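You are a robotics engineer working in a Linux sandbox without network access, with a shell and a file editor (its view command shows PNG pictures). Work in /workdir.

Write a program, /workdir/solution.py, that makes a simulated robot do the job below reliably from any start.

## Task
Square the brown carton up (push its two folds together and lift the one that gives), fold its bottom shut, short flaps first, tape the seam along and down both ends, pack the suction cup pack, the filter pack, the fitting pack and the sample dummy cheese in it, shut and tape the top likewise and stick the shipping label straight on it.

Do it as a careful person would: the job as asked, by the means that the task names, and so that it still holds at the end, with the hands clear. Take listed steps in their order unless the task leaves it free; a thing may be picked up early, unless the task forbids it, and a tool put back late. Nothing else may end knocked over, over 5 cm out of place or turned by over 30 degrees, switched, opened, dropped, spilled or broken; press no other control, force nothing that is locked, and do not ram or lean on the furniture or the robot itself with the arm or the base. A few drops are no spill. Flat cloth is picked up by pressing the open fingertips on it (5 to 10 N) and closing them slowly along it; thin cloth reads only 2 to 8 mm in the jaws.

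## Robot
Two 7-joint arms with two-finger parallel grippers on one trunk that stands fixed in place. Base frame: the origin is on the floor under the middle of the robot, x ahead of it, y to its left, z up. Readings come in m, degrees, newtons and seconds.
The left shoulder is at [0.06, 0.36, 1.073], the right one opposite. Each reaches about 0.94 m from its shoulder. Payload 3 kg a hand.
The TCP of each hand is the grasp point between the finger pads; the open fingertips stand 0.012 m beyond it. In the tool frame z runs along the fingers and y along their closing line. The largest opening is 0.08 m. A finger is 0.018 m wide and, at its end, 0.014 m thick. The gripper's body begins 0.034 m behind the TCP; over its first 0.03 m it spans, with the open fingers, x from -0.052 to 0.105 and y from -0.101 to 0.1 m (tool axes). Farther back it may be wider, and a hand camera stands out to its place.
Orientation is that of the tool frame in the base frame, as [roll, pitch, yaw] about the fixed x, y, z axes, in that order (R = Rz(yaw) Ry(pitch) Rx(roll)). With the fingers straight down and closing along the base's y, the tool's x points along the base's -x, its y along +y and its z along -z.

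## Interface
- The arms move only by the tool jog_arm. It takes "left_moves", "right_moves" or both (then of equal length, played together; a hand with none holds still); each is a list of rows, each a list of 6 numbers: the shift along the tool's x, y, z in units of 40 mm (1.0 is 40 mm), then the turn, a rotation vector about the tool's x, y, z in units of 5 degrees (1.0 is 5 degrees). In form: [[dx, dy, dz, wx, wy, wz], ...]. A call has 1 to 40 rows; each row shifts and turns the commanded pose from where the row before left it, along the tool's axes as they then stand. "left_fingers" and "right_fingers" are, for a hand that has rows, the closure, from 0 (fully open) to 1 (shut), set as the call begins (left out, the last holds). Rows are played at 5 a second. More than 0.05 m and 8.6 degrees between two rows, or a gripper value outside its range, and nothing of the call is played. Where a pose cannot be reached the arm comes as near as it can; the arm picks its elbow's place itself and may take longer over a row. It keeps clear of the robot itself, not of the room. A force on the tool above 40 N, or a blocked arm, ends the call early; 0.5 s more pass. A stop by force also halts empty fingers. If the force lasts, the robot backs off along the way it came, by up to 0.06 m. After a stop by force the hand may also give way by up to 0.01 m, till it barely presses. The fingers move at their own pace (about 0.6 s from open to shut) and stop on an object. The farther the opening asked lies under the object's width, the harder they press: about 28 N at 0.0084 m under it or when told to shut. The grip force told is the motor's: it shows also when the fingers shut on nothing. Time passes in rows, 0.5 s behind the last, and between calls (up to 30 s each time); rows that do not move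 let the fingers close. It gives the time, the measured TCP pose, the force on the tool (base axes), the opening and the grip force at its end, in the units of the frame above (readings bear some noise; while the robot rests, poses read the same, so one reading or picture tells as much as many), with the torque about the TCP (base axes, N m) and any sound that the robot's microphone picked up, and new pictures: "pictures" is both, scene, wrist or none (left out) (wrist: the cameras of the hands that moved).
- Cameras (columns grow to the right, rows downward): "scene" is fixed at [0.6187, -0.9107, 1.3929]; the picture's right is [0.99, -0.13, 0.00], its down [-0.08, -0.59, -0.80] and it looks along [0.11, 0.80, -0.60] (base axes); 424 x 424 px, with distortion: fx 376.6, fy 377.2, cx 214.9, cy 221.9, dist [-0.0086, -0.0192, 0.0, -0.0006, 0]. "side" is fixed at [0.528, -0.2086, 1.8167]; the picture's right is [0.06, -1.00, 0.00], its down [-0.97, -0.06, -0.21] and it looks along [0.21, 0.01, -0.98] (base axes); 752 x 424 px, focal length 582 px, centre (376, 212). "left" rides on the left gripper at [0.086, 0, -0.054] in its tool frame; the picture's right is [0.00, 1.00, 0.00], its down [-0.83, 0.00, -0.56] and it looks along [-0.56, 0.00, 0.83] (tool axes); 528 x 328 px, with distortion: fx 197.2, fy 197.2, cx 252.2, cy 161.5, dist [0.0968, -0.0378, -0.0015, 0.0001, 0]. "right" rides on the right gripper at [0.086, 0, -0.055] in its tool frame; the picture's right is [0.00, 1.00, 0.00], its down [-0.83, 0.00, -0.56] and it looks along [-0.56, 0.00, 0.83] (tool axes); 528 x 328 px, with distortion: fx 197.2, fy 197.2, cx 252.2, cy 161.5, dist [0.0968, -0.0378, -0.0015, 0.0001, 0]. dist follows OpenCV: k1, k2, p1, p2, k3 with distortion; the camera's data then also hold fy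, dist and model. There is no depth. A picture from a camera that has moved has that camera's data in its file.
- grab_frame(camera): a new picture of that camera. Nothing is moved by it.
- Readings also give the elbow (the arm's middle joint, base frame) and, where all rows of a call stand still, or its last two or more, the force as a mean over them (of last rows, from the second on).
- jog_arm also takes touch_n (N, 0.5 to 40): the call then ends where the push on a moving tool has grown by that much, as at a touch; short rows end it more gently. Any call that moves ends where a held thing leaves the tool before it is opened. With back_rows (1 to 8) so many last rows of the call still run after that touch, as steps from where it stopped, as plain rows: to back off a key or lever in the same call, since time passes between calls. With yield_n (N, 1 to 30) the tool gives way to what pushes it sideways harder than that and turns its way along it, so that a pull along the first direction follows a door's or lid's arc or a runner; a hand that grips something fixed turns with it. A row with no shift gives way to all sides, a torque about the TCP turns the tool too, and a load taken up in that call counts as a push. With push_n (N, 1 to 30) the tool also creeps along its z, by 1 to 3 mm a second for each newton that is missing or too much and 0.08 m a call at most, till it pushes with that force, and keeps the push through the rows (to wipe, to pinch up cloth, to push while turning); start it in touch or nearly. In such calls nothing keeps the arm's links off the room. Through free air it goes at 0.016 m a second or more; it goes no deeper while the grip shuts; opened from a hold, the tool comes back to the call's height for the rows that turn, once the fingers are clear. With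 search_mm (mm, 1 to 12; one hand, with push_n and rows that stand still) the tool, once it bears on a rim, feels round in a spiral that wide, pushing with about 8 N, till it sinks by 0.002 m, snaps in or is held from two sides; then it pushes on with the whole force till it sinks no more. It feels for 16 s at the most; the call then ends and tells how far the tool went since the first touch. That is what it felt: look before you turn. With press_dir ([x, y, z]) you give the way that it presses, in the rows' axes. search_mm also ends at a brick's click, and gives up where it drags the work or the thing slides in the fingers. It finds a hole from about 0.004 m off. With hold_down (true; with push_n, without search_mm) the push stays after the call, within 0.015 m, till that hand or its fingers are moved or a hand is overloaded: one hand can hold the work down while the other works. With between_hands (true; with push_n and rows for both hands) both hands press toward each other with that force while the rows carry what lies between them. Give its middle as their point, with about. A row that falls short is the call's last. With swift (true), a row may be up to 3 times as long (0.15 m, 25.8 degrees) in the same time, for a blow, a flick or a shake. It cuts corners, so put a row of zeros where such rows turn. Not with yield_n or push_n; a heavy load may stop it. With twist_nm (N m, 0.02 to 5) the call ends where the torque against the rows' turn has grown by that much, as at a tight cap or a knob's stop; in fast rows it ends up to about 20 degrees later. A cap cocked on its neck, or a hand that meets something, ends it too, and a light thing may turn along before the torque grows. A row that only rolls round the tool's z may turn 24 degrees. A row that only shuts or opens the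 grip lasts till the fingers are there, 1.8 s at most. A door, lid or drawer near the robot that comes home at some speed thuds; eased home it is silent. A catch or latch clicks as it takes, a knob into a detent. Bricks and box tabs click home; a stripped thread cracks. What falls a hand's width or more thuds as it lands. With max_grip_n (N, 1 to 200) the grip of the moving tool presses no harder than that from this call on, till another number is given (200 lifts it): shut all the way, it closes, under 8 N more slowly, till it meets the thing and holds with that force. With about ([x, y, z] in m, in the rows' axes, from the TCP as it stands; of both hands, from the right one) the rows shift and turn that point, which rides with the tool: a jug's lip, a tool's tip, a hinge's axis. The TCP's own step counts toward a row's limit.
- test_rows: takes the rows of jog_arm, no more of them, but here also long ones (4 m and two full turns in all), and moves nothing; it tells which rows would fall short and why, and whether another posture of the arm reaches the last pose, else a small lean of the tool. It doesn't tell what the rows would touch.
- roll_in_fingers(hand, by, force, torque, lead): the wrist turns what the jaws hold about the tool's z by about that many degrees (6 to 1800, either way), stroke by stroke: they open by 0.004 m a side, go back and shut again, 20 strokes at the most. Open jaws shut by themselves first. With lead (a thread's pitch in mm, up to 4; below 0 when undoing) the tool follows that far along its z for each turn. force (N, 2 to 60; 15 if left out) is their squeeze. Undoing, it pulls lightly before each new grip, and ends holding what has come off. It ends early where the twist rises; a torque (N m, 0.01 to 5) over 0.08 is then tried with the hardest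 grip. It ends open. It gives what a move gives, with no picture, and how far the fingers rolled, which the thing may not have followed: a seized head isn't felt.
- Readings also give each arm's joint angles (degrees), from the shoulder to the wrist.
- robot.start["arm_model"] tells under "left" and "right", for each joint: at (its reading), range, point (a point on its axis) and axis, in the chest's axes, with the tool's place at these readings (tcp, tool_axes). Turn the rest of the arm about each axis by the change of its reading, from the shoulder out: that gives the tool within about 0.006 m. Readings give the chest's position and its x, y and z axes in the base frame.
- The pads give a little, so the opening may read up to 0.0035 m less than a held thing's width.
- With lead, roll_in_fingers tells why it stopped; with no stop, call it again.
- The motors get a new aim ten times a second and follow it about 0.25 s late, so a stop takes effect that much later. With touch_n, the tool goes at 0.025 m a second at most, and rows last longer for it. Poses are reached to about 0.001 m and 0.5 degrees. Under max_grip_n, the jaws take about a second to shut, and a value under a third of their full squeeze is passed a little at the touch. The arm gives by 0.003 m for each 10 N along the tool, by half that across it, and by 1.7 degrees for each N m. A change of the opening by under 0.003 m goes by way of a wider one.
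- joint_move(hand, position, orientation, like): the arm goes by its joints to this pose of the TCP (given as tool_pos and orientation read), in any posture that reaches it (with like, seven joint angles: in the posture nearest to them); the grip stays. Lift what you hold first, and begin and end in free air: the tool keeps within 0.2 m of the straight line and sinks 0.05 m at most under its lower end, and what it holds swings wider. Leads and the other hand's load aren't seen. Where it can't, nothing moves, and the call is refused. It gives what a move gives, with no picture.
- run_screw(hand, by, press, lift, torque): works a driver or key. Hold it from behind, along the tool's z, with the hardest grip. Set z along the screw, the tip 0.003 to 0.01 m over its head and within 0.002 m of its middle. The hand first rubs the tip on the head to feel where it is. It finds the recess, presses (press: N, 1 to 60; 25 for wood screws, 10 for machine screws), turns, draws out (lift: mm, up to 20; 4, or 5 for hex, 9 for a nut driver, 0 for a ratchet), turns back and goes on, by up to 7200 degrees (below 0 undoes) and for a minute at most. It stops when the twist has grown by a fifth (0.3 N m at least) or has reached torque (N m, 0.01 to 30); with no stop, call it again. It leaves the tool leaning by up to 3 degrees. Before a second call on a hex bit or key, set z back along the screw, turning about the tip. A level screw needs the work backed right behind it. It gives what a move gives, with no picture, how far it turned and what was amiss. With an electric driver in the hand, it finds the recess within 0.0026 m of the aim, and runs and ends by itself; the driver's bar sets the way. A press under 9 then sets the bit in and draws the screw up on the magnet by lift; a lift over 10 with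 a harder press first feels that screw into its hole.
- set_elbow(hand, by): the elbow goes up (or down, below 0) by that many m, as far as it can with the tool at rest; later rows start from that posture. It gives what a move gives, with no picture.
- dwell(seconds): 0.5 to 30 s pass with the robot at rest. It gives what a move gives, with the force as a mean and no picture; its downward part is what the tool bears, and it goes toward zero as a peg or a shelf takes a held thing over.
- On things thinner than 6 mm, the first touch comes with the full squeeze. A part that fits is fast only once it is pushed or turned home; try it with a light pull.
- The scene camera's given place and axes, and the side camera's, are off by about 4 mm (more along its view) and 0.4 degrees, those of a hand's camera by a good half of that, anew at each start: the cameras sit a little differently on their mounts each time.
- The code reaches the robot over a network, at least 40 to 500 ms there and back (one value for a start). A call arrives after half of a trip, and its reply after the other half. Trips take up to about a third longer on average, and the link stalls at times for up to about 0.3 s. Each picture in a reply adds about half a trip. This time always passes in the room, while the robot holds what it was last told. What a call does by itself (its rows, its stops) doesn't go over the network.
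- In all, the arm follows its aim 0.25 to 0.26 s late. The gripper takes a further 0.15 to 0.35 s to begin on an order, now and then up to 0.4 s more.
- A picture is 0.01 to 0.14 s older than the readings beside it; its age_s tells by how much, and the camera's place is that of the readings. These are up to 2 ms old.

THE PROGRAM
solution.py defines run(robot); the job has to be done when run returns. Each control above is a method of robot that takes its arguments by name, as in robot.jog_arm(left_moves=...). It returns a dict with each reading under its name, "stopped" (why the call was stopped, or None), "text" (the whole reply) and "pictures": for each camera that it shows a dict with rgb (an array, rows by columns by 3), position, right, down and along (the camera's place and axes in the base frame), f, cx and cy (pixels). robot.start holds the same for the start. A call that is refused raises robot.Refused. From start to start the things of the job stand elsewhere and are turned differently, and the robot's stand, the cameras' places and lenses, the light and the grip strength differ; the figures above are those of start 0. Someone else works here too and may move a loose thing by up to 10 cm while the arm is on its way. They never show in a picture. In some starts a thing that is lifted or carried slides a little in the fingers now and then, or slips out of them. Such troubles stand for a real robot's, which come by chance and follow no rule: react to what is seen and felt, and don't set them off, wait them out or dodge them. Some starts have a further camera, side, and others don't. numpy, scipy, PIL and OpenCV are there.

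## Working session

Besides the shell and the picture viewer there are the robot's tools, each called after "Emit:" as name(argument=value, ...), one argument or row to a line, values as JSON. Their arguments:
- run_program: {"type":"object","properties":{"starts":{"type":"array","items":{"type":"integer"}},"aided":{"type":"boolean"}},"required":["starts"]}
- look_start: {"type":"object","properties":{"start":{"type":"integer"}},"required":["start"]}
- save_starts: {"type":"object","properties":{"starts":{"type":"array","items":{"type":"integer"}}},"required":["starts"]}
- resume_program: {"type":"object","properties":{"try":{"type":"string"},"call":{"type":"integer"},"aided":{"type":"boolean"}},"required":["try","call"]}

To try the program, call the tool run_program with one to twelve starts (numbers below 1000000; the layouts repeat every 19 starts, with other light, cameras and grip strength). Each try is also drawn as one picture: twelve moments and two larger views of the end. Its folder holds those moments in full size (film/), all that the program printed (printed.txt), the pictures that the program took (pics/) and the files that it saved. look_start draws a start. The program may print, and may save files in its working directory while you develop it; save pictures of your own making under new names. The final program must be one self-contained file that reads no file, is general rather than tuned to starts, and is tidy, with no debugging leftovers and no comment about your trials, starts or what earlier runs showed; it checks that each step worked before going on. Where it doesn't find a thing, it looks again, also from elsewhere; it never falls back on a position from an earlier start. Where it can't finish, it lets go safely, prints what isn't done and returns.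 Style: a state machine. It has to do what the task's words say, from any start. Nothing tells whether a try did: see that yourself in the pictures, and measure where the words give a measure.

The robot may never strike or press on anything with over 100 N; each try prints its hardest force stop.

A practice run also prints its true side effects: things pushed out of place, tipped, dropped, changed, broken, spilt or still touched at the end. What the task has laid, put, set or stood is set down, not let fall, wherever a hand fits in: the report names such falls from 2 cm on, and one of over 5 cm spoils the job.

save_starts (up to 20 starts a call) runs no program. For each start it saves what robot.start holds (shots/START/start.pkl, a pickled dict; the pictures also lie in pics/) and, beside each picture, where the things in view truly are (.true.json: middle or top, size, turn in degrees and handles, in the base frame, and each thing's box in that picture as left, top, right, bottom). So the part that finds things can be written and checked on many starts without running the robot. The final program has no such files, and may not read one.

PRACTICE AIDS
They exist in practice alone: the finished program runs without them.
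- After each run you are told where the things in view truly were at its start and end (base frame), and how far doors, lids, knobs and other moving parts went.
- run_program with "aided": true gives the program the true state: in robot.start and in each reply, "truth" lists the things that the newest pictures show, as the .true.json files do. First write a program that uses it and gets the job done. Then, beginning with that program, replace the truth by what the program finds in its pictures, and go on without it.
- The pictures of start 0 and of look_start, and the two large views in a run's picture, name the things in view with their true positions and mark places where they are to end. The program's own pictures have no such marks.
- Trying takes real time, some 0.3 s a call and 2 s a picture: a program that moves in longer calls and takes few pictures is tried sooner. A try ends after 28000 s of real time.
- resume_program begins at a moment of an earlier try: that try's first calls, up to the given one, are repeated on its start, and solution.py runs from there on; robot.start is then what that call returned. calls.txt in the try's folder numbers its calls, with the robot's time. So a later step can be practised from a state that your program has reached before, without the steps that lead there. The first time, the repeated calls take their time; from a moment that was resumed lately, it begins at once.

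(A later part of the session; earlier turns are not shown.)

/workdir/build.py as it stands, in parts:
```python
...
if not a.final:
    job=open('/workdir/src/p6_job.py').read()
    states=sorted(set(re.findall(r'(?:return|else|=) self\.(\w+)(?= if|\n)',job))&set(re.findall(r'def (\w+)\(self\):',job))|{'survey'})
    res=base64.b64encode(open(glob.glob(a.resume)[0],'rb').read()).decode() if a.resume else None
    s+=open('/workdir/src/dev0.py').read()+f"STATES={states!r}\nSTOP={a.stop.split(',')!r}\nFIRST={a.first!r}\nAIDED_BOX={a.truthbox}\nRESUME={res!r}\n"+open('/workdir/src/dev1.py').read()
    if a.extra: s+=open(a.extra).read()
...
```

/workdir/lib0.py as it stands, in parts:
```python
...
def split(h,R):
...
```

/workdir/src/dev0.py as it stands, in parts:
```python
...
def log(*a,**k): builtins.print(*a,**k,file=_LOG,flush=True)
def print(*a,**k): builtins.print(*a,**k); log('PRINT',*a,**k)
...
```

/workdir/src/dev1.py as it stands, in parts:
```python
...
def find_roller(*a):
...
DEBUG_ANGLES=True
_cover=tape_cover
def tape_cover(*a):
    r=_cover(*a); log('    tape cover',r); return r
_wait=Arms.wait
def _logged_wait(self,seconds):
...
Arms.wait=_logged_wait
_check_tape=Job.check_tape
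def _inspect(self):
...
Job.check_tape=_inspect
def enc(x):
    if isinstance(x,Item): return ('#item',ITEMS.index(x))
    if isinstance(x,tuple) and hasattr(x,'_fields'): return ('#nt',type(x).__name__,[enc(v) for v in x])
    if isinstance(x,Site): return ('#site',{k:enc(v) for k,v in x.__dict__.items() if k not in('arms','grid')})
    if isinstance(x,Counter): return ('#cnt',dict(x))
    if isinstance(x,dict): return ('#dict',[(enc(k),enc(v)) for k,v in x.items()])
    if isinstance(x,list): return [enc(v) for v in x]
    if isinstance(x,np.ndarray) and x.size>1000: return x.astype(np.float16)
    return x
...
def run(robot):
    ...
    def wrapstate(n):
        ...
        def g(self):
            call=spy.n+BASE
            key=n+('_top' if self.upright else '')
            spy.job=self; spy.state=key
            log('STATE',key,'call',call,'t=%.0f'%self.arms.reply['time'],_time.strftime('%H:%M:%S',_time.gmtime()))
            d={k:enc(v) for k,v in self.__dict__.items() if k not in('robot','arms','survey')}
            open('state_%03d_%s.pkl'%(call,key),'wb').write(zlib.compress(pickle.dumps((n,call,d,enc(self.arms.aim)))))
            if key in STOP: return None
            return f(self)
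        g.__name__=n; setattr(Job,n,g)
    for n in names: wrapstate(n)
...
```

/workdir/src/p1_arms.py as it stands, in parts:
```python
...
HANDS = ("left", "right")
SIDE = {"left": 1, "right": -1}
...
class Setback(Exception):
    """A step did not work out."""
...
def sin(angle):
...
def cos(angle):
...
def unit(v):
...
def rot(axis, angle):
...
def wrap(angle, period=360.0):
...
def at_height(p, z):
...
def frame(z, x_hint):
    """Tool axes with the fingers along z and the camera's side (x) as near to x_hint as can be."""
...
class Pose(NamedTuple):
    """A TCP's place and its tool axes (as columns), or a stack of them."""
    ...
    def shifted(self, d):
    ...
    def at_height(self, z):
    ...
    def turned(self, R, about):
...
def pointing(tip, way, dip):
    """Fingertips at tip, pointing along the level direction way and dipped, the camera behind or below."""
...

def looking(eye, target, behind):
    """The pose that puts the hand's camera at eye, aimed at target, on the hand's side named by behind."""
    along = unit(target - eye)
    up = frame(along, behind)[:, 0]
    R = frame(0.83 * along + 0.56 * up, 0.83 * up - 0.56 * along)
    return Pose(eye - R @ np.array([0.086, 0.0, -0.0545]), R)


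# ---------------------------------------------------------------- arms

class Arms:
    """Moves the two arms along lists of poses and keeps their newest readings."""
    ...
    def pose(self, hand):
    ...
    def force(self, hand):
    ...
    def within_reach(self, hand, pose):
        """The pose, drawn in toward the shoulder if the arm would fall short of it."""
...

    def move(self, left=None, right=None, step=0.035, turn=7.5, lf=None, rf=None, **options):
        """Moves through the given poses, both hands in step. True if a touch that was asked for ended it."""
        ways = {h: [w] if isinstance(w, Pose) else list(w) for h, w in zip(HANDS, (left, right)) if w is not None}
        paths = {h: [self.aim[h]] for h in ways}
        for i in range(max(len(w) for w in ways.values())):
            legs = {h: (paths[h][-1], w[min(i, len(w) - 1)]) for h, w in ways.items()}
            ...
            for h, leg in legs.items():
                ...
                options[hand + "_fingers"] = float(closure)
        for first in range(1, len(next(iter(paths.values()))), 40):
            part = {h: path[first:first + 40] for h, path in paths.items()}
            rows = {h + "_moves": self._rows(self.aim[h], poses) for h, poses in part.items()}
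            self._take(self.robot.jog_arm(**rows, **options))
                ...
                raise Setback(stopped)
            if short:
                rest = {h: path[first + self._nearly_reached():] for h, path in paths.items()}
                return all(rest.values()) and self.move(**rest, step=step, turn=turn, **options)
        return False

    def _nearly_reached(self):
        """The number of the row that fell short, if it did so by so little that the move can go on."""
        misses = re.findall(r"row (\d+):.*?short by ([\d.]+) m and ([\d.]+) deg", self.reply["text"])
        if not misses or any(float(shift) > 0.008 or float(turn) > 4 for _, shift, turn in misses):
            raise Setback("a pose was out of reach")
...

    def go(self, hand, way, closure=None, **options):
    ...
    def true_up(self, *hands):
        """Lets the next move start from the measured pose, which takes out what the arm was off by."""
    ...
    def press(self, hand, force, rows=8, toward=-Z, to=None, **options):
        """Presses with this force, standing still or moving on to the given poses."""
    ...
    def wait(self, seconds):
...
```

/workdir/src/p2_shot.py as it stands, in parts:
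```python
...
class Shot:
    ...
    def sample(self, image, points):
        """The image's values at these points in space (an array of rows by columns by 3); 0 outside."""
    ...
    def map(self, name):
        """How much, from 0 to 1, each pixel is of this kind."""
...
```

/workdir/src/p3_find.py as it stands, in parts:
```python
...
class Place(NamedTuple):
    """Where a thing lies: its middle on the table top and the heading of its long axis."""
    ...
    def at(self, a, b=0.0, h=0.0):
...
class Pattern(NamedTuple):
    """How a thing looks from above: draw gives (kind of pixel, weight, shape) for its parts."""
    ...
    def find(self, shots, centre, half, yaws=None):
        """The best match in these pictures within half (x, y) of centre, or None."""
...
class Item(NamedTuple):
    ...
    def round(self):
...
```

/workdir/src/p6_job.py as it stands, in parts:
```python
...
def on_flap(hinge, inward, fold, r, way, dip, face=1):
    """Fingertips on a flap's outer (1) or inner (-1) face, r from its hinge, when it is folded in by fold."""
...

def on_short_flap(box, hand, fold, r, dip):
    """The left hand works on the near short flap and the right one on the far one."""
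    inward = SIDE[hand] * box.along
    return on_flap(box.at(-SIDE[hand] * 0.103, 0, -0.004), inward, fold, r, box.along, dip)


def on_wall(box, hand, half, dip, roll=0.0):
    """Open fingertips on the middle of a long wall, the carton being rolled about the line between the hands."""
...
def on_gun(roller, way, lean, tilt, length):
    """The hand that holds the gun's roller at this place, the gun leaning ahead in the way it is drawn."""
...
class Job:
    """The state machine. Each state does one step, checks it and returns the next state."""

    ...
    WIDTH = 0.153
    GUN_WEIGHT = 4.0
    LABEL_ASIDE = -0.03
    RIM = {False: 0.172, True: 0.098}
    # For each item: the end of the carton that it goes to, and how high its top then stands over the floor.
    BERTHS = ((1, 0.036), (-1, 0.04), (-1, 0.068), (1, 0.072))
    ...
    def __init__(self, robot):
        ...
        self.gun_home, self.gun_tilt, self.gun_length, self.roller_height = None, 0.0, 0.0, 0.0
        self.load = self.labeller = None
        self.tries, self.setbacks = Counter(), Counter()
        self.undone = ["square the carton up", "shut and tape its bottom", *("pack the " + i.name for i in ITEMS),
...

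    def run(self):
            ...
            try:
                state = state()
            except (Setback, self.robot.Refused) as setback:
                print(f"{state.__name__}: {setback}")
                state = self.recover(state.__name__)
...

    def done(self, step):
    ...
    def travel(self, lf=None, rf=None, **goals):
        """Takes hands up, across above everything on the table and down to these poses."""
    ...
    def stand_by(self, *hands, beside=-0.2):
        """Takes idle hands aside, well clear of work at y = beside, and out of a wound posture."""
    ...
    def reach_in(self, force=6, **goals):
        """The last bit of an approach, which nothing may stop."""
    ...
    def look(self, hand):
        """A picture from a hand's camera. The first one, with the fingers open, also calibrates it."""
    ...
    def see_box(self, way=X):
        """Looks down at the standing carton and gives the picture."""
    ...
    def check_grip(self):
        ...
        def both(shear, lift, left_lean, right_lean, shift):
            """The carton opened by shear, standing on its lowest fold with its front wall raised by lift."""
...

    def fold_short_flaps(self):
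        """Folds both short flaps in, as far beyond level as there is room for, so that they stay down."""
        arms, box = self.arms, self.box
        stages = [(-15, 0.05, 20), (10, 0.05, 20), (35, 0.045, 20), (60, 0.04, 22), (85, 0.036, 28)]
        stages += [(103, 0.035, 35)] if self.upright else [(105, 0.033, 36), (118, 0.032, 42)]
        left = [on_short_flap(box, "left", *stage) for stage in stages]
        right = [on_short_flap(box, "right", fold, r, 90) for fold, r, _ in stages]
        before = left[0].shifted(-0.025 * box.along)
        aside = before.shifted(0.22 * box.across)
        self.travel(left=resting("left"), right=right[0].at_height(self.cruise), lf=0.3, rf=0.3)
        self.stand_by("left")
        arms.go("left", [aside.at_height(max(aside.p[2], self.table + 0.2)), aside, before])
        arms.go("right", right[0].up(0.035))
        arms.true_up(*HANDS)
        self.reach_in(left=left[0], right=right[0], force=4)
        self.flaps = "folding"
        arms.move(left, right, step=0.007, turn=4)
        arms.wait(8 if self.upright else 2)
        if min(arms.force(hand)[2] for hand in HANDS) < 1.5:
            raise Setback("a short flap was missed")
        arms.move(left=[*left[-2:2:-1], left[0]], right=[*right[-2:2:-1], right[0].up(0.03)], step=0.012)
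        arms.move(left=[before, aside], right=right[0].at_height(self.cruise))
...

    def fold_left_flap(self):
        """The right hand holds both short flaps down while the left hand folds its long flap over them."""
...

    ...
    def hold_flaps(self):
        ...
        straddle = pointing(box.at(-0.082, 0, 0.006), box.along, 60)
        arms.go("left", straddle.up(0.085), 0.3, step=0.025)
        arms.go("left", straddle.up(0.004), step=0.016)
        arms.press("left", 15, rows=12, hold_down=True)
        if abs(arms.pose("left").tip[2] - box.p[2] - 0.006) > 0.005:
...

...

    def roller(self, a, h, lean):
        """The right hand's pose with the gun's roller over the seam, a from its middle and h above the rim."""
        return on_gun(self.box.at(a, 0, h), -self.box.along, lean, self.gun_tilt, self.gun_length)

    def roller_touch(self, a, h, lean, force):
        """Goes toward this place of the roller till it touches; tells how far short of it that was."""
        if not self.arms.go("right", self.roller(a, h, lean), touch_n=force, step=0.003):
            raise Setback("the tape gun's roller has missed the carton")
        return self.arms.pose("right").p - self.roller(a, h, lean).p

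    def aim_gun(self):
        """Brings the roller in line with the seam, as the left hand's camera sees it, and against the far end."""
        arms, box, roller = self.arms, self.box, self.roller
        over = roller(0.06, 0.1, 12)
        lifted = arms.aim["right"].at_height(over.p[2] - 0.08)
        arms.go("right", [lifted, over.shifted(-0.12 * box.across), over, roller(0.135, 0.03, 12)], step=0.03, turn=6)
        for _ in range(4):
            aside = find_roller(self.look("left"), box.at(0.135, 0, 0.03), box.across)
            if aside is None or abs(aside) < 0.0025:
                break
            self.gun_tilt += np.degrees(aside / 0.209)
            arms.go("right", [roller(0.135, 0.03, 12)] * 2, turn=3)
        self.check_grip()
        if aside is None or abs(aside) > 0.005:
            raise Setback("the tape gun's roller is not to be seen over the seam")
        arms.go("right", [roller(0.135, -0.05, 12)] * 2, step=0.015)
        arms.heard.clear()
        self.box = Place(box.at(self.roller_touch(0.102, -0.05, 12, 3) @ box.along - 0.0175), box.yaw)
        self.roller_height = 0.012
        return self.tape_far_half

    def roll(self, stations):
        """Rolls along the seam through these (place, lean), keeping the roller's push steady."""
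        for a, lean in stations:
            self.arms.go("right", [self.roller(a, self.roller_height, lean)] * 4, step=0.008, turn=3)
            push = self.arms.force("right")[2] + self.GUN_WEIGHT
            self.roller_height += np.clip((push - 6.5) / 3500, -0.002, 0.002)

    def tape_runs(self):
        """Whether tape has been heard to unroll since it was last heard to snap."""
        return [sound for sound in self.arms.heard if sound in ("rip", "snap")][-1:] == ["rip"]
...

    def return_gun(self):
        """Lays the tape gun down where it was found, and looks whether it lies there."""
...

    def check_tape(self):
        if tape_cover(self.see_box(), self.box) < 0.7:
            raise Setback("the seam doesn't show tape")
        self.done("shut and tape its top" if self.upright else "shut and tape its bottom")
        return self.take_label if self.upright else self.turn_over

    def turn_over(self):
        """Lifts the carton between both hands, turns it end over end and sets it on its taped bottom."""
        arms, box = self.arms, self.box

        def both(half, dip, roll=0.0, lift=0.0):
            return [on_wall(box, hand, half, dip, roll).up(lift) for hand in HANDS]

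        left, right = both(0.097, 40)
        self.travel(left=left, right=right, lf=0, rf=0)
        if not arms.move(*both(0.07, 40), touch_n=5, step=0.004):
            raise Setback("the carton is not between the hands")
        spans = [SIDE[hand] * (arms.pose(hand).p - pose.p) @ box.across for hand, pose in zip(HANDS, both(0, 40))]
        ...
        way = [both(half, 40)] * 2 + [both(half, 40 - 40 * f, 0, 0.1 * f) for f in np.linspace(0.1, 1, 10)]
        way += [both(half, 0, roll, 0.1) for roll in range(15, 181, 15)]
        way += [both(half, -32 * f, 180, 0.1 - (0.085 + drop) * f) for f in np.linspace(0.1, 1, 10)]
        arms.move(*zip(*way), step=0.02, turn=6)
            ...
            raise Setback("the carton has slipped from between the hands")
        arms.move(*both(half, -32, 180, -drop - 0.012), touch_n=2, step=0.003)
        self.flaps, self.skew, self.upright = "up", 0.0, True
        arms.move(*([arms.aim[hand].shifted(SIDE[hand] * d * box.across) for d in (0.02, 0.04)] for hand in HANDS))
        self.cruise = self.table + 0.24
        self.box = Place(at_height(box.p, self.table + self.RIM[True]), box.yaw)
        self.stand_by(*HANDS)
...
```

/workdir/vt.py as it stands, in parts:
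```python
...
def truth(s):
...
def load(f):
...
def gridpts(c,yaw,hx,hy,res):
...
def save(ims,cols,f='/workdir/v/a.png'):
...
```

```bash
cd /workdir; cat > /tmp/b.py <<'E'
exec(open('/workdir/vt.py').read())
import re
ims=[]
for s in (49,44,39,45,46,48):
    L=open(f'runs/051_start{s}/log.txt').read()
    for n,c in re.findall(r"# (\d+) look (\w+) \['g', 'stick_label'\]",L):
        S=load(f'runs/051_start{s}/shot_{int(n):03d}_{c}.pkl')
        im=cv2.resize(S.colour[::-1,::-1],None,fx=.62,fy=.62,interpolation=cv2.INTER_AREA).copy()
        cv2.putText(im,f'{s} {n} {c}',(3,14),0,0.5,(255,255,0),1)
        ims.append(im)
save(ims,4)
E
rm -f v/a.png; python3 - < /tmp/b.py; for s in 49 44 39 45 46 50 51; do awk '/STATE take_label/,/STATE stick_label/' runs/051_start$s/log.txt | grep "find\|reach_in\|take_label:" | cut -c1-130; done
```

```text
(609, 1308, 3)
    find shipping label at 0.892 0.094 yaw -3 score 0.83 err 2.0 -0.0 mm 0.3 deg
# 324 reach_in:1124 t=826 L[0.838 0.096 0.825] F[-0 -0 0] w0.0394 q[7 60 14 72 -107 16 15]
# 325 take_label:1757 t=828 L[0.837 0.096 0.834] F[-8 3 16] w0.0016 q[7 59 13 73 -110 16 19]
# 326 take_label:1758 t=831 L[0.798 0.098 0.893] F[0 -0 -0] w0.0001 q[6 46 13 88 -108 17 19]
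    find shipping label at 0.825 -0.052 yaw -5 score 0.86 err 1.0 -0.0 mm -0.3 deg
# 328 reach_in:1124 t=933 L[0.772 -0.048 0.822] F[0 0 -1] w0.0393 q[17 60 18 74 -105 26 16]
# 329 take_label:1757 t=935 L[0.768 -0.047 0.834] F[-10 4 15] w0.0018 q[17 58 17 76 -107 27 20]
# 330 take_label:1758 t=938 L[0.730 -0.044 0.893] F[0 1 -0] w0.0000 q[15 46 20 89 -105 28 20]
    find shipping label at 0.900 0.050 yaw 31 score 0.82 err 2.0 1.0 mm -0.3 deg
# 336 reach_in:1124 t=848 L[0.851 0.023 0.824] F[-1 0 -1] w0.0396 q[25 76 10 43 -72 54 9]
# 337 take_label:1757 t=850 L[0.852 0.019 0.830] F[-6 -2 7] w0.0032 q[26 75 9 44 -73 53 10]
# 338 take_label:1758 t=853 L[0.819 0.003 0.894] F[-1 0 -0] w0.0005 q[24 60 13 61 -76 56 14]
    find shipping label at 0.896 0.159 yaw -24 score 0.82 err 2.0 -0.0 mm 1.0 deg
# 321 reach_in:1124 t=862 L[0.847 0.182 0.823] F[0 1 -1] w0.0400 q[-3 62 16 87 -20 -16 -94]
# 322 take_label:1757 t=864 L[0.847 0.182 0.837] F[-4 -1 18] w0.0006 q[-4 61 17 88 -21 -18 -94]
# 323 take_label:1758 t=867 L[0.810 0.197 0.895] F[0 0 1] w0.0003 q[-7 47 18 102 -22 -18 -91]
    find shipping label at 0.852 0.049 yaw -8 score 0.84 err 0.0 0.0 mm 0.0 deg
# 331 reach_in:1124 t=865 L[0.796 0.058 0.822] F[-0 -1 -0] w0.0399 q[8 56 15 78 -118 16 24]
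# 332 take_label:1757 t=867 L[0.798 0.056 0.829] F[-7 3 9] w0.0035 q[8 56 15 78 -118 16 24]
# 333 take_label:1758 t=870 L[0.761 0.062 0.892] F[-0 0 -0] w0.0003 q[8 43 15 92 -115 16 24]
    find shipping label at 0.869 -0.026 yaw -5 score 0.83 err 1.0 0.0 mm -0.3 deg
# 315 reach_in:1124 t=810 L[0.813 -0.020 0.824] F[-0 0 -1] w0.0401 q[18 64 11 66 -96 20 10]
# 316 take_label:1757 t=812 L[0.814 -0.023 0.832] F[-8 4 12] w0.0026 q[19 63 10 66 -98 20 12]
# 317 take_label:1758 t=815 L[0.777 -0.018 0.893] F[0 -0 -1] w0.0004 q[18 49 11 82 -97 21 13]
    find shipping label at 0.899 0.203 yaw 16 score 0.82 err 1.0 -1.0 mm -1.0 deg
# 303 reach_in:1124 t=875 L[0.846 0.189 0.823] F[0 0 0] w0.0397 q[4 56 11 79 -102 27 23]
# 304 take_label:1757 t=877 L[0.846 0.186 0.830] F[-8 -0 9] w0.0029 q[4 55 11 79 -102 27 23]
# 305 take_label:1758 t=881 L[0.810 0.176 0.894] F[1 0 0] w0.0005 q[3 43 14 92 -99 30 22]
```

View /workdir/v/a.png

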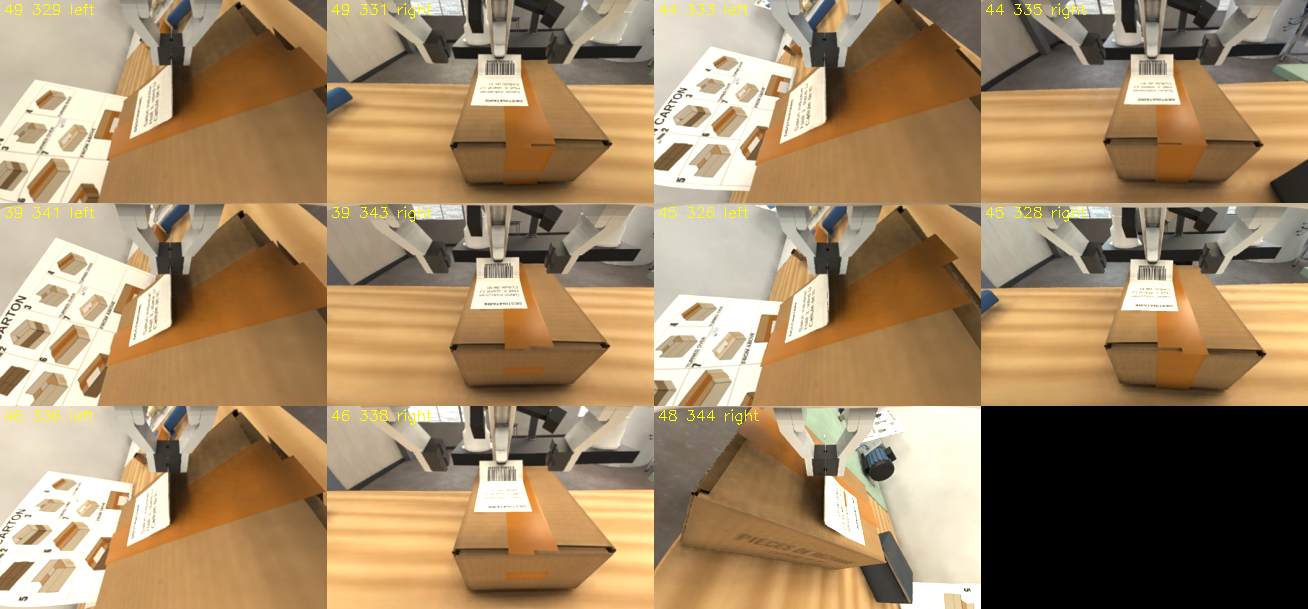

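```bash
cd /workdir; cp -r src src_bak_0200
python3 - <<'E'
import re
def sub(f,a,b,n=1):
    s=open(f).read(); assert s.count(a)>=1,(f,a); assert n!=1 or s.count(a)==1,(f,a,s.count(a)); open(f,'w').write(s.replace(a,b))
A='/workdir/src/p1_arms.py'; J='/workdir/src/p6_job.py'; B='/workdir/src/p4_box.py'
sub(A,'''        for first in range(1, len(next(iter(paths.values()))), 40):
            part = {h: path[first:first + 40] for h, path in paths.items()}
''','''        first, spare = 1, 3
        while first < len(next(iter(paths.values()))):
            part = {h: path[first:first + 40] for h, path in paths.items()}
''')
sub(A,'''            if short:
                rest = {h: path[first + self._nearly_reached():] for h, path in paths.items()}
                return all(rest.values()) and self.move(**rest, step=step, turn=turn, **options)
        return False
''','''            spare -= short
            if spare < 0:
                raise Setback("the way is out of reach")
            first += self._nearly_reached() if short else 40
        return False
''')
sub(A,'''def looking(eye, target, behind):
    """The pose that puts the hand's camera at eye, aimed at target, on the hand's side named by behind."""
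    along = unit(target - eye)
    up = frame(along, behind)[:, 0]
    R = frame(0.83 * along + 0.56 * up, 0.83 * up - 0.56 * along)
    return Pose(eye - R @ np.array([0.086, 0.0, -0.0545]), R)


''','')
s=open(B).read(); i=s.index('def tape_cover')
open(B,'w').write(s[:i]+'''def tape_contrast(shot, box, stations):
    """How much deeper than the card beside it the seam's colour is at each of these places (along, up)."""
    rgb = shot.sample(shot.colour, [[box.at(a, b, h) for b in np.linspace(-0.05, 0.05, 21)] for a, h in stations]) + 4
    depth = np.log(rgb[..., 0] / rgb[..., 2])
    return depth[:, 8:13].mean(axis=1) - depth[:, [0, 1, 2, -3, -2, -1]].mean(axis=1)
''')
# short flaps
s=open(J).read()
i=s.index('    def fold_short_flaps'); j=s.index('    def fold_left_flap')
s=s[:i]+'''    def fold_short_flaps(self):
        """Folds both short flaps in, as far beyond level as there is room for, so that they stay down."""
        arms, box = self.arms, self.box
        stages = [(-15, 0.052), (10, 0.05), (35, 0.045), (60, 0.04), (85, 0.036)]
        stages += [(103, 0.035)] if self.upright else [(105, 0.033), (118, 0.032)]
        left, right = ([on_short_flap(box, hand, *stage) for stage in stages] for hand in HANDS)
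        before = left[0].shifted(-0.02 * box.along)
        self.stand_by(*HANDS)
        self.travel(left=before, lf=0.3)
        self.travel(right=right[0].up(0.035), rf=0.3)
        self.reach_in(left=left[0], right=right[0], force=4)
        self.flaps = "folding"
        arms.move(left, right, step=0.007, turn=4)
        arms.wait(8 if self.upright else 2)
        if min(arms.force(hand)[2] for hand in HANDS) < 1.5:
            raise Setback("a short flap was missed")
        arms.move(left=[*left[-2:2:-1], before], right=[*right[-2:2:-1], right[0].up(0.03)], step=0.012)
        self.stand_by("right")
        return self.fold_left_flap

'''+s[j:]
open(J,'w').write(s)
sub(J,'''def on_short_flap(box, hand, fold, r, dip):
    """The left hand works on the near short flap and the right one on the far one."""
    inward = SIDE[hand] * box.along
    return on_flap(box.at(-SIDE[hand] * 0.103, 0, -0.004), inward, fold, r, box.along, dip)
''','''def on_short_flap(box, hand, fold, r):
    """The left hand works on the near short flap and the right one on the far one."""
    inward, dip = SIDE[hand] * box.along, 45 if hand == "left" else 90
    return on_flap(box.at(-SIDE[hand] * 0.103, 0, -0.004), inward, fold, r, box.along, dip)
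''')
sub(J,'''        arms.go("left", straddle.up(0.085), 0.3, step=0.025)
        arms.go("left", straddle.up(0.004), step=0.016)
''','''        arc = ((0.022, 0.085), (0.022, 0.042), (0.014, 0.034), (0.0064, 0.024), (0.0016, 0.012), (0, 0.004))
        way = [straddle.shifted(aside * box.across + above * Z) for aside, above in arc]
        arms.go("left", way[0], 0.3, step=0.025)
        arms.go("left", way[1:], step=0.012)
''')
s=open(J).read()
i=s.index('    def roller(self'); j=s.index('    def return_gun')
s=s[:i]+'''    def roller(self, a, h, lean):
        """The right hand's pose with the gun's roller over the seam, a from its middle and h above the rim."""
        return on_gun(self.box.at(a, 0, h), -self.box.along, lean, self.gun_tilt, self.gun_length)

    def roller_place(self):
        """Where the roller is by the hand's readings: how far along the seam and how far above the rim."""
        hand, model = self.arms.pose("right"), self.roller(0, 0, 0)
        offset = hand.p + hand.R @ model.R.T @ (self.box.p - model.p) - self.box.p
        return offset @ self.box.along, offset[2]

    def roller_touch(self, a, h, lean, force):
        """Goes toward this place of the roller till it touches, and tells where that is."""
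        if not self.arms.go("right", self.roller(a, h, lean), touch_n=force, step=0.003):
            raise Setback("the tape gun's roller has missed the carton")
        return self.roller_place()

    def aim_gun(self):
        """Brings the roller in line with the seam, as the left hand's camera sees it, and against the far end."""
        arms, box, roller = self.arms, self.box, self.roller
        over = roller(0.06, 0.1, 12)
        lifted = arms.aim["right"].at_height(over.p[2] - 0.08)
        arms.go("right", [lifted, over.shifted(-0.12 * box.across), over, roller(0.135, 0.03, 12)], step=0.03, turn=6)
        for _ in range(4):
            aside = find_roller(self.look("left"), box.at(0.135, 0, 0.03), box.across)
            if aside is None or abs(aside) < 0.0025:
                break
            self.gun_tilt += np.degrees(aside / 0.209)
            arms.go("right", [roller(0.135, 0.03, 12)] * 2, turn=3)
        self.check_grip()
        if aside is None or abs(aside) > 0.005:
            raise Setback("the tape gun's roller is not to be seen over the seam")
        depth = self.TAPE_LEG[self.upright]
        arms.go("right", [roller(0.135, -depth, 12)] * 2, step=0.015)
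        arms.heard.clear()
        self.roller_touch(0.102, -depth, 12, 2)
        self.roller_height = 0.012
        return self.tape_far_half

    def roll_on_end(self, end, height):
        """Presses the roller on the far (1) or near (-1) end and rolls it up or down to this height."""
        arms, inward = self.arms, -end * self.box.along
        arms.press("right", self.ROLLER_PUSH, rows=10, toward=inward)
        goal = arms.aim["right"].up(height - self.roller_place()[1])
        arms.press("right", self.ROLLER_PUSH, toward=inward, to=[goal] * 4, step=0.003)

    def roll(self, stations):
        """Rolls along the seam through these (place, lean), keeping the roller's push steady."""
        for a, lean in stations:
            self.arms.go("right", [self.roller(a, self.roller_height, lean)] * 4, step=0.008, turn=3)
            push = self.arms.force("right")[2] + self.GUN_WEIGHT
            self.roller_height += np.clip((push - 7.5) / 3500, -0.002, 0.002)

    def tape_runs(self):
        """Whether tape has been heard to unroll since it was last heard to snap."""
        return [sound for sound in self.arms.heard if sound in ("rip", "snap")][-1:] == ["rip"]

    def tape_far_half(self):
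        """Draws the tape up the far end, round the edge and along the seam as far as the left hand allows."""
        arms, box = self.arms, self.box
        self.roll_on_end(1, -0.007)
        self.box = Place(box.at(self.roller_place()[0] - 0.1185), box.yaw)
        arms.go("right", [arms.aim["right"].shifted(0.014 * box.along)] * 2, step=0.005)
        arms.true_up("right")
        way = [(0.122, 0.004), (0.118, 0.015), (0.108, 0.02), (0.099, 0.02)]
        arms.go("right", [self.roller(a, h, 12) for a, h in way], step=0.005)
        self.gun_length += (self.roller_touch(0.099, 0.002, 12, 3)[1] - 0.0135) / cos(12)
        self.roll([(0.106, 12), (0.085, 12), (0.06, 12), (0.038, 12)])
        return self.shift_hold

    def shift_hold(self):
        """The left hand makes way for the gun and holds its flap from the side."""
        arms, box = self.arms, self.box
        beside = pointing(box.at(0, 0.058, 0.004), -box.across, 55)
        arms.true_up("left")
        lifted = arms.aim["left"].up(0.04)
        arms.go("left", [lifted, lifted.shifted(0.02 * Z + 0.12 * box.across - 0.03 * box.along),
                         beside.shifted(0.05 * (Z + box.across))])
        arms.true_up("left")
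        arms.go("left", beside.up(0.008), step=0.02)
        arms.press("left", 15, hold_down=True)
        return self.tape_near_half

    def tape_near_half(self):
        self.roll([(0.015, 18), (-0.015, 27), (-0.045, 37), (-0.07, 45), (-0.09, 52), (-0.103, 55)])
        return self.cut_tape

    def cut_tape(self):
        """Takes the tape round the near edge and down the near end, and tips the gun till its blade cuts."""
        arms, box, roller = self.arms, self.box, self.roller
        arc = [roller(-0.109 - 0.017 * sin(k), self.roller_height - 0.01 + 0.017 * cos(k), 55) for k in (20, 55, 90)]
        if arms.go("right", arc + [roller(-0.127, -0.008, 55)], touch_n=12, step=0.005):
            self.roller_height += 0.004
            raise Setback("the tape gun has caught on the carton's edge")
        self.roller_touch(-0.1, -0.008, 55, 2)
        self.roll_on_end(-1, -self.TAPE_LEG[self.upright])
        self.torn = "snap" in arms.heard
        for turn in (6, 4, 3, 3, 3):
            if self.tape_runs():
                a, h = self.roller_place()
                tipped = arms.aim["right"].turned(rot(box.across, turn), box.at(a, 0, h))
                arms.press("right", self.ROLLER_PUSH, toward=box.along, to=[tipped] * 3, step=0.006, turn=2)
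        arms.go("right", arms.aim["right"].shifted(-0.03 * box.along), step=0.01)
        arms.true_up("right")
        if self.tape_runs():
            arms.go("right", [roller(-0.145, 0.03, 50), roller(-0.112, 0.025, 55)], step=0.012)
            raise Setback("the tape was not heard to snap")
        self.flaps = "taped"
        arms.true_up("left")
        lifted = arms.aim["left"].shifted(0.06 * Z + 0.03 * box.across)
        arms.move(left=[lifted, lifted.shifted(0.06 * Z + 0.12 * box.across)],
                  right=[roller(-0.155, 0.0, 36), roller(-0.14, 0.06, 26)], step=0.025, turn=6)
        return self.return_gun

'''+s[j:]
i=s.index('    def check_tape'); j=s.index('    def turn_over')
s=s[:i]+'''    def check_tape(self):
        """Looks at the seam from above and at both ends."""
        arms = self.arms
        contrasts = list(tape_contrast(self.see_box(), self.box, [(a, 0.002) for a in np.linspace(-0.095, 0.095, 11)]))
        for end in (-1, 1):
            view = pointing(self.box.at(0.095 * end, 0, 0.04), -end * self.box.along, 90)
            arms.go("right", [arms.within_reach("right", view.up(0.04)), view])
            contrasts += list(tape_contrast(self.look("right"), self.box, [(0.108 * end, -h) for h in (0.009, 0.028)]))
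            arms.go("right", arms.within_reach("right", view.up(0.06)))
        if min(contrasts) < 0.2:
            raise Setback("tape is missing from the seam or from an end")
        if self.torn and not self.setbacks["check_tape"]:
            raise Setback("the tape was heard to tear on its way")
        self.done("shut and tape its top" if self.upright else "shut and tape its bottom")
        return self.take_label if self.upright else self.turn_over

'''+s[j:]
open(J,'w').write(s)
sub(J,'''    GUN_WEIGHT = 4.0
''','''    GUN_WEIGHT = 4.0
    ROLLER_PUSH = 6.0
    TAPE_LEG = {False: 0.048, True: 0.043}
''')
sub(J,'''        self.load = self.labeller = None
''','''        self.load, self.labeller, self.torn = None, None, False
''')
sub(J,'''            except (Setback, self.robot.Refused) as setback:
                print(f"{state.__name__}: {setback}")''','''            except Exception as setback:
                print(f"{state.__name__}: {setback}")''')
sub(J,'''        def both(half, dip, roll=0.0, lift=0.0):
            return [on_wall(box, hand, half, dip, roll).up(lift) for hand in HANDS]
''','''        def both(half, dip, roll=0.0, lift=0.0, homeward=0.0):
            place = Place(box.p + homeward * at_height(self.spot.p - box.p, 0), (1 - homeward) * box.yaw)
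            return [on_wall(place, hand, half, dip, roll).up(lift) for hand in HANDS]
''')
sub(J,'''[both(half, 0, roll, 0.1) for roll in range(15, 181, 15)]''','''[both(half, 0, roll, 0.1, roll / 180) for roll in range(15, 181, 15)]''')
sub(J,'''0.1 - (0.085 + drop) * f) for''','''0.1 - (0.085 + drop) * f, 1) for''')
sub(J,'''both(half, -32, 180, -drop - 0.012)''','''both(half, -32, 180, -drop - 0.012, 1)''')
sub(J,'''SIDE[hand] * d * box.across) for d in (0.02, 0.04)] for hand in HANDS))''','''SIDE[hand] * d * Y) for d in (0.02, 0.04)] for hand in HANDS))''')
sub(J,'''self.box = Place(at_height(box.p, self.table + self.RIM[True]), box.yaw)''','''self.box = Place(self.spot.at(0, 0, self.RIM[True]), 0.0)''')
D='/workdir/src/dev1.py'
s=open(D).read()
i=s.index('_cover=tape_cover'); j=s.index('_wait=Arms.wait')
s=s[:i]+'''_cover=tape_contrast
def tape_contrast(*a):
    r=_cover(*a); log('    tape cover',np.round(r,2)); return r
_place=Job.roller_place
def _logged_place(self):
    r=_place(self); log('    rollerplace %.4f %.4f'%r); return r
Job.roller_place=_logged_place
'''+s[j:]
i=s.index('_check_tape=Job.check_tape'); j=s.index('def enc(x)')
s=s[:i]+s[j:]
s=s.replace('''            return f(self)
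        g.__name__''','''            try: return f(self)
            except (Setback,spy.Refused): raise
            except Exception: log('BUG',traceback.format_exc()); raise
        g.__name__''')
open(D,'w').write(s)
E
cat /tmp/lint.py | head -30; cat /tmp/a.py | head -60
```

```text
import ast,builtins,sys,re
src=open('/workdir/solution.py').read(); t=ast.parse(src)
names=set(dir(builtins))
for n in ast.walk(t):
    if isinstance(n,(ast.FunctionDef,ast.ClassDef)): names.add(n.name)
    if isinstance(n,ast.alias): names.add((n.asname or n.name).split('.')[0])
top={x.id for n in t.body if isinstance(n,ast.Assign) for g in n.targets for x in ast.walk(g) if isinstance(x,ast.Name)}
def check(f,outer):
    loc={a.arg for n in ast.walk(f) if isinstance(n,ast.arguments) for a in n.args+n.kwonlyargs+[x for x in (n.vararg,n.kwarg) if x]}
    loc|={n.id for n in ast.walk(f) if isinstance(n,ast.Name) and isinstance(n.ctx,ast.Store)}|{n.name for n in ast.walk(f) if isinstance(n,ast.ExceptHandler)}
    used={n.id for n in ast.walk(f) if isinstance(n,ast.Name) and isinstance(n.ctx,ast.Load)}
    for u in used-loc-outer: print('undefined',f.name,u)
    for u in loc-used-{'self','_',None}: print('unused',f.name,u)
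for n in t.body:
    if isinstance(n,ast.FunctionDef): check(n,names|top)
    if isinstance(n,ast.ClassDef):
        attrs={m.name for m in n.body if isinstance(m,ast.FunctionDef)}|{x.id for m in n.body if isinstance(m,(ast.Assign,ast.AnnAssign)) for x in ast.walk(m) if isinstance(x,ast.Name)}|{x.attr for x in ast.walk(n) if isinstance(x,ast.Attribute) and isinstance(x.ctx,ast.Store)}
        for m in n.body:
            if isinstance(m,ast.FunctionDef): check(m,names|top)
        for x in ast.walk(n):
            if isinstance(x,ast.Attribute) and isinstance(x.value,ast.Name) and x.value.id=='self' and x.attr not in attrs|{'_replace'}: print('noattr',n.name,x.attr)
for f in re.findall(r'def (\w+)',src):
    if len(re.findall(r'\b'+f+r'\b',src))<2 and f not in('__init__',): print('never used',f)
exec(open('/workdir/vt.py').read()); exec(open('/workdir/src/p5_plan.py').read())
import time
class R: start=pickle.load(open('/workdir/shots/0/start.pkl','rb'))
arms=Arms(R); T=alltruth(); ims=[]
def anyshots(s):
    d=pickle.load(open(f'/workdir/shots/{s}/start.pkl','rb'))['pictures']; out=[]
    for h,p in d.items():
        R_=np.array([p[k] for k in('right','down','along')]).T@Shot.AXES; S=Shot(p,Pose(np.array(p['position'])-R_@Shot.PLACE,R_))
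        if h not in HANDS: S.seen[:]=1
        out.append(S.balance(S.wood(.74)))
    return out
for l in eval(os.environ.get('LS','range(19)')):
    t0=time.time(); t=T[l]; shots=sum([anyshots(s) for s in starts() if s%19==l],[])
    P=lambda n,dy=0:Place(at_height(t[n]['centre'],.74),t[n]['yaw']+dy)
    items={it:P(it.name) for it in ITEMS}; c=P('brown carton'); c=Place(c.at(.075),c.yaw)
    hub=HUB.find(shots,np.array([.8,-.6,.74]),(.15,.2)); h=HANDLE.find(shots,hub.p-.12*X,(.06,.09))
    yaw=azimuth(hub.p-h.p)-12 if h else 0; gun=Place(hub.p-.128*heading(yaw)-.027*heading(yaw+90),yaw)
    site=Site(arms,.74,shots,items,c,gun,P('shipping label',90))
    W=site.work_spot(); Sq=site.squaring_spot(); route=site.slide_route(Sq)
    res=.004; im=np.zeros((160,340,3),np.uint8); g=np.array([1.1,.45,.74])-res*(np.arange(160)[:,None,None]*X+np.arange(340)[None,:,None]*Y)
    im[site._lookup(site.inset,g)>0]=(90,70,40); im[site._lookup(site.from_strange,g)<0]=(200,200,200)
    for s in site.fixed(): im[s.gap(g)<0]=(60,60,200)
    def draw(s,col): cv2.polylines(im,[np.array([[(.45-p[1])/res,(1.1-p[0])/res] for p in [s.place.at(a*s.half[0],b*s.half[1]) for a,b in ((1,1),(1,-1),(-1,-1),(-1,1))]]).astype(np.int32)],True,col,1)
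    draw(site.sheet()[0],(150,150,0)); draw(block(route[4],*site.SHEET,0),(120,90,90)); draw(block(Sq,*site.SHEET,0),(255,255,0)); draw(site.open_box(W)[0],(0,255,255))
    for s in site.loose(): draw(s,(255,0,0))
    zone=site.work_zone(W,Sq); sweep=[block(p,(-.19,.19),(-.134,.134),2) for p in route[1:]]; msg=[]
    def tag(it,r): gr=r[0]; return '%s:%s%d%s'%(it.name[:3],gr.hand[0],np.degrees(np.arccos(-gr.pose.R[2,2])),'L'*(gr.width>.055)+'D'*(gr.width==0))
    moved=Counter()
    for rnd in range(8):
      inway=[it for it in ITEMS if min(s.gap(footprint(site.items[it],*it.spans)).min() for s in zone+sweep)<-.004]
      shut=[it for it in ITEMS if it not in inway and moved[it]<2 and site.shut_in(it,W)]
      it,r=next(((it,r) for it in inway+shut for r in [site.carry(it,W,zone+sweep+site.sheet(),site.sheet(),False)] if r),(None,None))
      if not r: it,r=next(((it,r) for it in inway+shut for r in [site.slide(it,site.sheet(),site.sheet())] if r),(None,None))
      if not r:
          if inway: msg.append('FAIL'+str([i.name for i in inway]))
          break
      moved[it]+=1
      site.items[it]=r[1]; msg.append(tag(it,r))
    for s in site.loose(): draw(s,(0,255,0))
    msg.append('|')
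    for it in ITEMS:
        for k in range(3):
            if site.packing_grip(it,W): break
            r=site.carry(it,W,site.open_box(W),site.open_box(W),True) or site.slide(it,site.open_box(W),site.open_box(W))
            if not r: msg.append(it.name[:3]+':FAIL'); break
            site.items[it]=r[1]; draw(Solid(r[1],it.half,0),(255,0,255)); msg.append(tag(it,r))
        else: msg.append('LOOP')
        del site.items[it]
    site.label=Place(site.label.p,wrap(site.label.yaw,180)); h,m=site.label_plan(Place(W.p+.098*Z,0)); msg.append('label %s %.2f'%(h,m.p[1]-W.p[1]))
    cv2.putText(im,str(l),(3,15),0,.5,(255,255,255)); ims.append(im)
    print(l,'edge %.3f'%site.edge,'W',W.p[:2],'Sq',Sq.p[:2],'min gap %.3f'%min(site.gap(footprint(p,*site.SHEET),site.fixed()).min() for p in route),*msg,'t%.0f'%(time.time()-t0),flush=True)
save(ims,4)
```

```bash
cd /workdir; cat > /tmp/ed.py <<'E'
def sub(f,a,b,n=1):
    s=open(f).read(); assert s.count(a)>=1,(f,a); assert n!=1 or s.count(a)==1,(f,a,s.count(a)); open(f,'w').write(s.replace(a,b))
def between(f,a,b,new):
    s=open(f).read(); i=s.index(a); j=s.index(b,i+1) if b else len(s); open(f,'w').write(s[:i]+new+s[j:])
A,S,F,B,P,J,D=['/workdir/src/'+n+'.py' for n in 'p1_arms p2_shot p3_find p4_box p5_plan p6_job dev1'.split()]
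E
python3 - <<'E'
exec(open('/tmp/ed.py').read())
sub(A,'''        first, spare = 1, 3
        while first < len(next(iter(paths.values()))):
''','''        for first in range(1, len(next(iter(paths.values()))), 40):
''')
sub(A,'''            spare -= short
            if spare < 0:
                raise Setback("the way is out of reach")
            first += self._nearly_reached() if short else 40
''','''            if short:
                rest = {h: path[first + self._nearly_reached(spare):] for h, path in paths.items()}
                return all(rest.values()) and self.move(**rest, step=step, turn=turn, spare=spare - 1, **options)
''')
sub(A,'lf=None, rf=None, **options):\n        """Moves through','lf=None, rf=None, spare=3, **options):\n        """Moves through')
sub(A,'def _nearly_reached(self):','def _nearly_reached(self, spare):')
sub(A,'if not misses or any(','if not spare or not misses or any(')
E
cat > /tmp/b.py <<'E'
exec(open('/workdir/vt.py').read())
import re
def draw_label_end(s):
    paper = s.box(0.028, 0.038)
    rim, around = paper - s.box(0.028, 0.031, -0.007), s.box(0.032, 0.046, 0.004) - paper
    return [("white", 0.2, paper), ("white", 0.5, rim), ("white", -0.6, around)]
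END=Pattern(0.008,0.065,(-32,32,4),0.0,draw_label_end)
ims=[]
for s in (49,44,39,45,46,50,51):
    L=open(f'runs/051_start{s}/log.txt').read()
    n,c=re.findall(r"# (\d+) look (\w+) \['g', 'stick_label'\]",L)[1]
    S=load(f'runs/051_start{s}/shot_{int(n):03d}_{c}.pkl'); b=Place(*S.extra['box'])
    r=END.find([S],b.at(0.03,-0.03),(0.04,0.04))
    t=S.truth.get('shipping label'); fin=re.findall(r'find shipping label.*',L)[-1]
    print(s,'a %.3f b %.3f yaw %.1f sc %.2f'%((r.p-b.p)@b.along,(r.p-b.p)@b.across,r.yaw-b.yaw,r.score),'true yaw %.1f'%wrap(t['yaw']-b.yaw,90),'box %.1f'%b.yaw,fin)
    g=gridpts(b.at(0,-0.03,0.008),b.yaw,0.1,0.07,0.0008); ims+= [S.sample(S.colour,g),255*S.sample(S.map('white'),g)]
save(ims,6)
E
rm -f v/a.png; python3 - < /tmp/b.py; sed -i 's/^save(ims,4)//' /tmp/a.py; python3 - < /tmp/a.py | cut -c1-200
```

```text
49 a 0.031 b -0.029 yaw 0.4 sc 0.52 true yaw -0.3 box 0.3 find shipping label at 0.685 -0.239 yaw -1 score 0.62 err -1.0 -0.6 mm -1.0 deg
44 a 0.031 b -0.029 yaw 1.1 sc 0.54 true yaw 0.5 box -4.5 find shipping label at 0.670 -0.269 yaw -4 score 0.63 err -0.6 -0.0 mm 0.0 deg
39 a 0.030 b -0.030 yaw 1.5 sc 0.56 true yaw 0.8 box 1.2 find shipping label at 0.693 -0.234 yaw 2 score 0.64 err 0.4 0.0 mm 0.0 deg
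45 a 0.030 b -0.033 yaw -0.8 sc 0.55 true yaw -0.5 box -2.5 find shipping label at 0.698 -0.229 yaw -4 score 0.63 err 0.0 -0.2 mm 0.0 deg
46 a 0.032 b -0.028 yaw 1.9 sc 0.55 true yaw 0.6 box -0.6 find shipping label at 0.684 -0.239 yaw 0 score 0.64 err -1.3 -0.8 mm 0.0 deg
50 a 0.032 b -0.030 yaw 2.0 sc 0.50 true yaw 0.7 box 3.4 find shipping label at 0.691 -0.260 yaw 4 score 0.62 err -0.2 -1.4 mm 0.0 deg
51 a 0.033 b -0.029 yaw 1.2 sc 0.53 true yaw 0.5 box -0.6 find shipping label at 0.697 -0.256 yaw -1 score 0.63 err 1.1 0.2 mm -1.0 deg
(528, 1506, 3)
0 edge 0.520 W [ 0.695 -0.21 ] Sq [ 0.635 -0.2  ] min gap 0.023 fil:l0 fit:l12D fit:l12D | fit:l12D sam:l0 label left 0.00 t12
1 edge 0.505 W [ 0.695 -0.21 ] Sq [ 0.655 -0.28 ] min gap 0.095 sam:l0 suc:l0 | fil:l0 fit:l0 label left 0.00 t8
2 edge 0.510 W [ 0.695 -0.21 ] Sq [ 0.655 -0.23 ] min gap 0.098 | suc:l0 fit:l0 sam:l9 label left 0.00 t7
3 edge 0.520 W [ 0.695 -0.21 ] Sq [ 0.655 -0.28 ] min gap 0.014 fil:l0 sam:r10 fit:l0 | suc:l0 label left 0.00 t5
4 edge 0.570 W [ 0.695 -0.21 ] Sq [ 0.655 -0.28 ] min gap 0.062 suc:l12D | suc:l0 fit:l0 label left 0.00 t5
5 edge 0.565 W [ 0.695 -0.215] Sq [ 0.655 -0.28 ] min gap 0.078 suc:l0 fil:r26 fit:l12D | fil:l0 fit:l17 label left 0.00 t7
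6 edge 0.520 W [ 0.68 -0.25] Sq [ 0.645 -0.28 ] min gap 0.011 suc:l0 fit:l21D | fit:l9 sam:l0 label left 0.00 t11
7 edge 0.515 W [ 0.695 -0.21 ] Sq [ 0.655 -0.23 ] min gap 0.046 fil:l0 | sam:l0 label left 0.00 t8
8 edge 0.505 W [ 0.695 -0.21 ] Sq [ 0.655 -0.27 ] min gap 0.043 sam:l33 | fil:l0 fit:l0 label left 0.00 t6
9 edge 0.515 W [ 0.69 -0.19] Sq [ 0.635 -0.2  ] min gap 0.035 | fil:l0 fit:l0 label left 0.00 t5
10 edge 0.545 W [ 0.69 -0.22] Sq [ 0.655 -0.28 ] min gap 0.069 fil:l0 | suc:l17 fit:l0 sam:l0 label right 0.18 t8
11 edge 0.525 W [ 0.695 -0.21 ] Sq [ 0.655 -0.28 ] min gap 0.072 fil:l0 suc:l12D fit:r31D fit:l18 | suc:l0 label left 0.00 t11
12 edge 0.500 W [ 0.695 -0.225] Sq [ 0.655 -0.27 ] min gap 0.040 fil:l0 sam:l10 | suc:l0 label left 0.00 t6
13 edge 0.510 W [ 0.695 -0.21 ] Sq [ 0.655 -0.25 ] min gap 0.067 suc:l0 | fit:l0 sam:l9 label left 0.00 t9
14 edge 0.510 W [ 0.695 -0.21 ] Sq [ 0.655 -0.28 ] min gap 0.058 fil:l0 fit:l26 | label left 0.00 t4
15 edge 0.520 W [ 0.695 -0.21 ] Sq [ 0.655 -0.26 ] min gap 0.027 suc:l0 | sam:l0 label left 0.00 t8
16 edge 0.510 W [ 0.695 -0.21 ] Sq [ 0.655 -0.28 ] min gap 0.099 fil:l17 fit:l0 | suc:l0 sam:l18 label left 0.00 t9
17 edge 0.510 W [ 0.695 -0.21 ] Sq [ 0.655 -0.26 ] min gap 0.015 | fit:l0 sam:l0 label left 0.00 t7
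18 edge 0.520 W [ 0.695 -0.21 ] Sq [ 0.655 -0.27 ] min gap 0.088 fil:l0 sam:l10 | label left 0.00 t5
```

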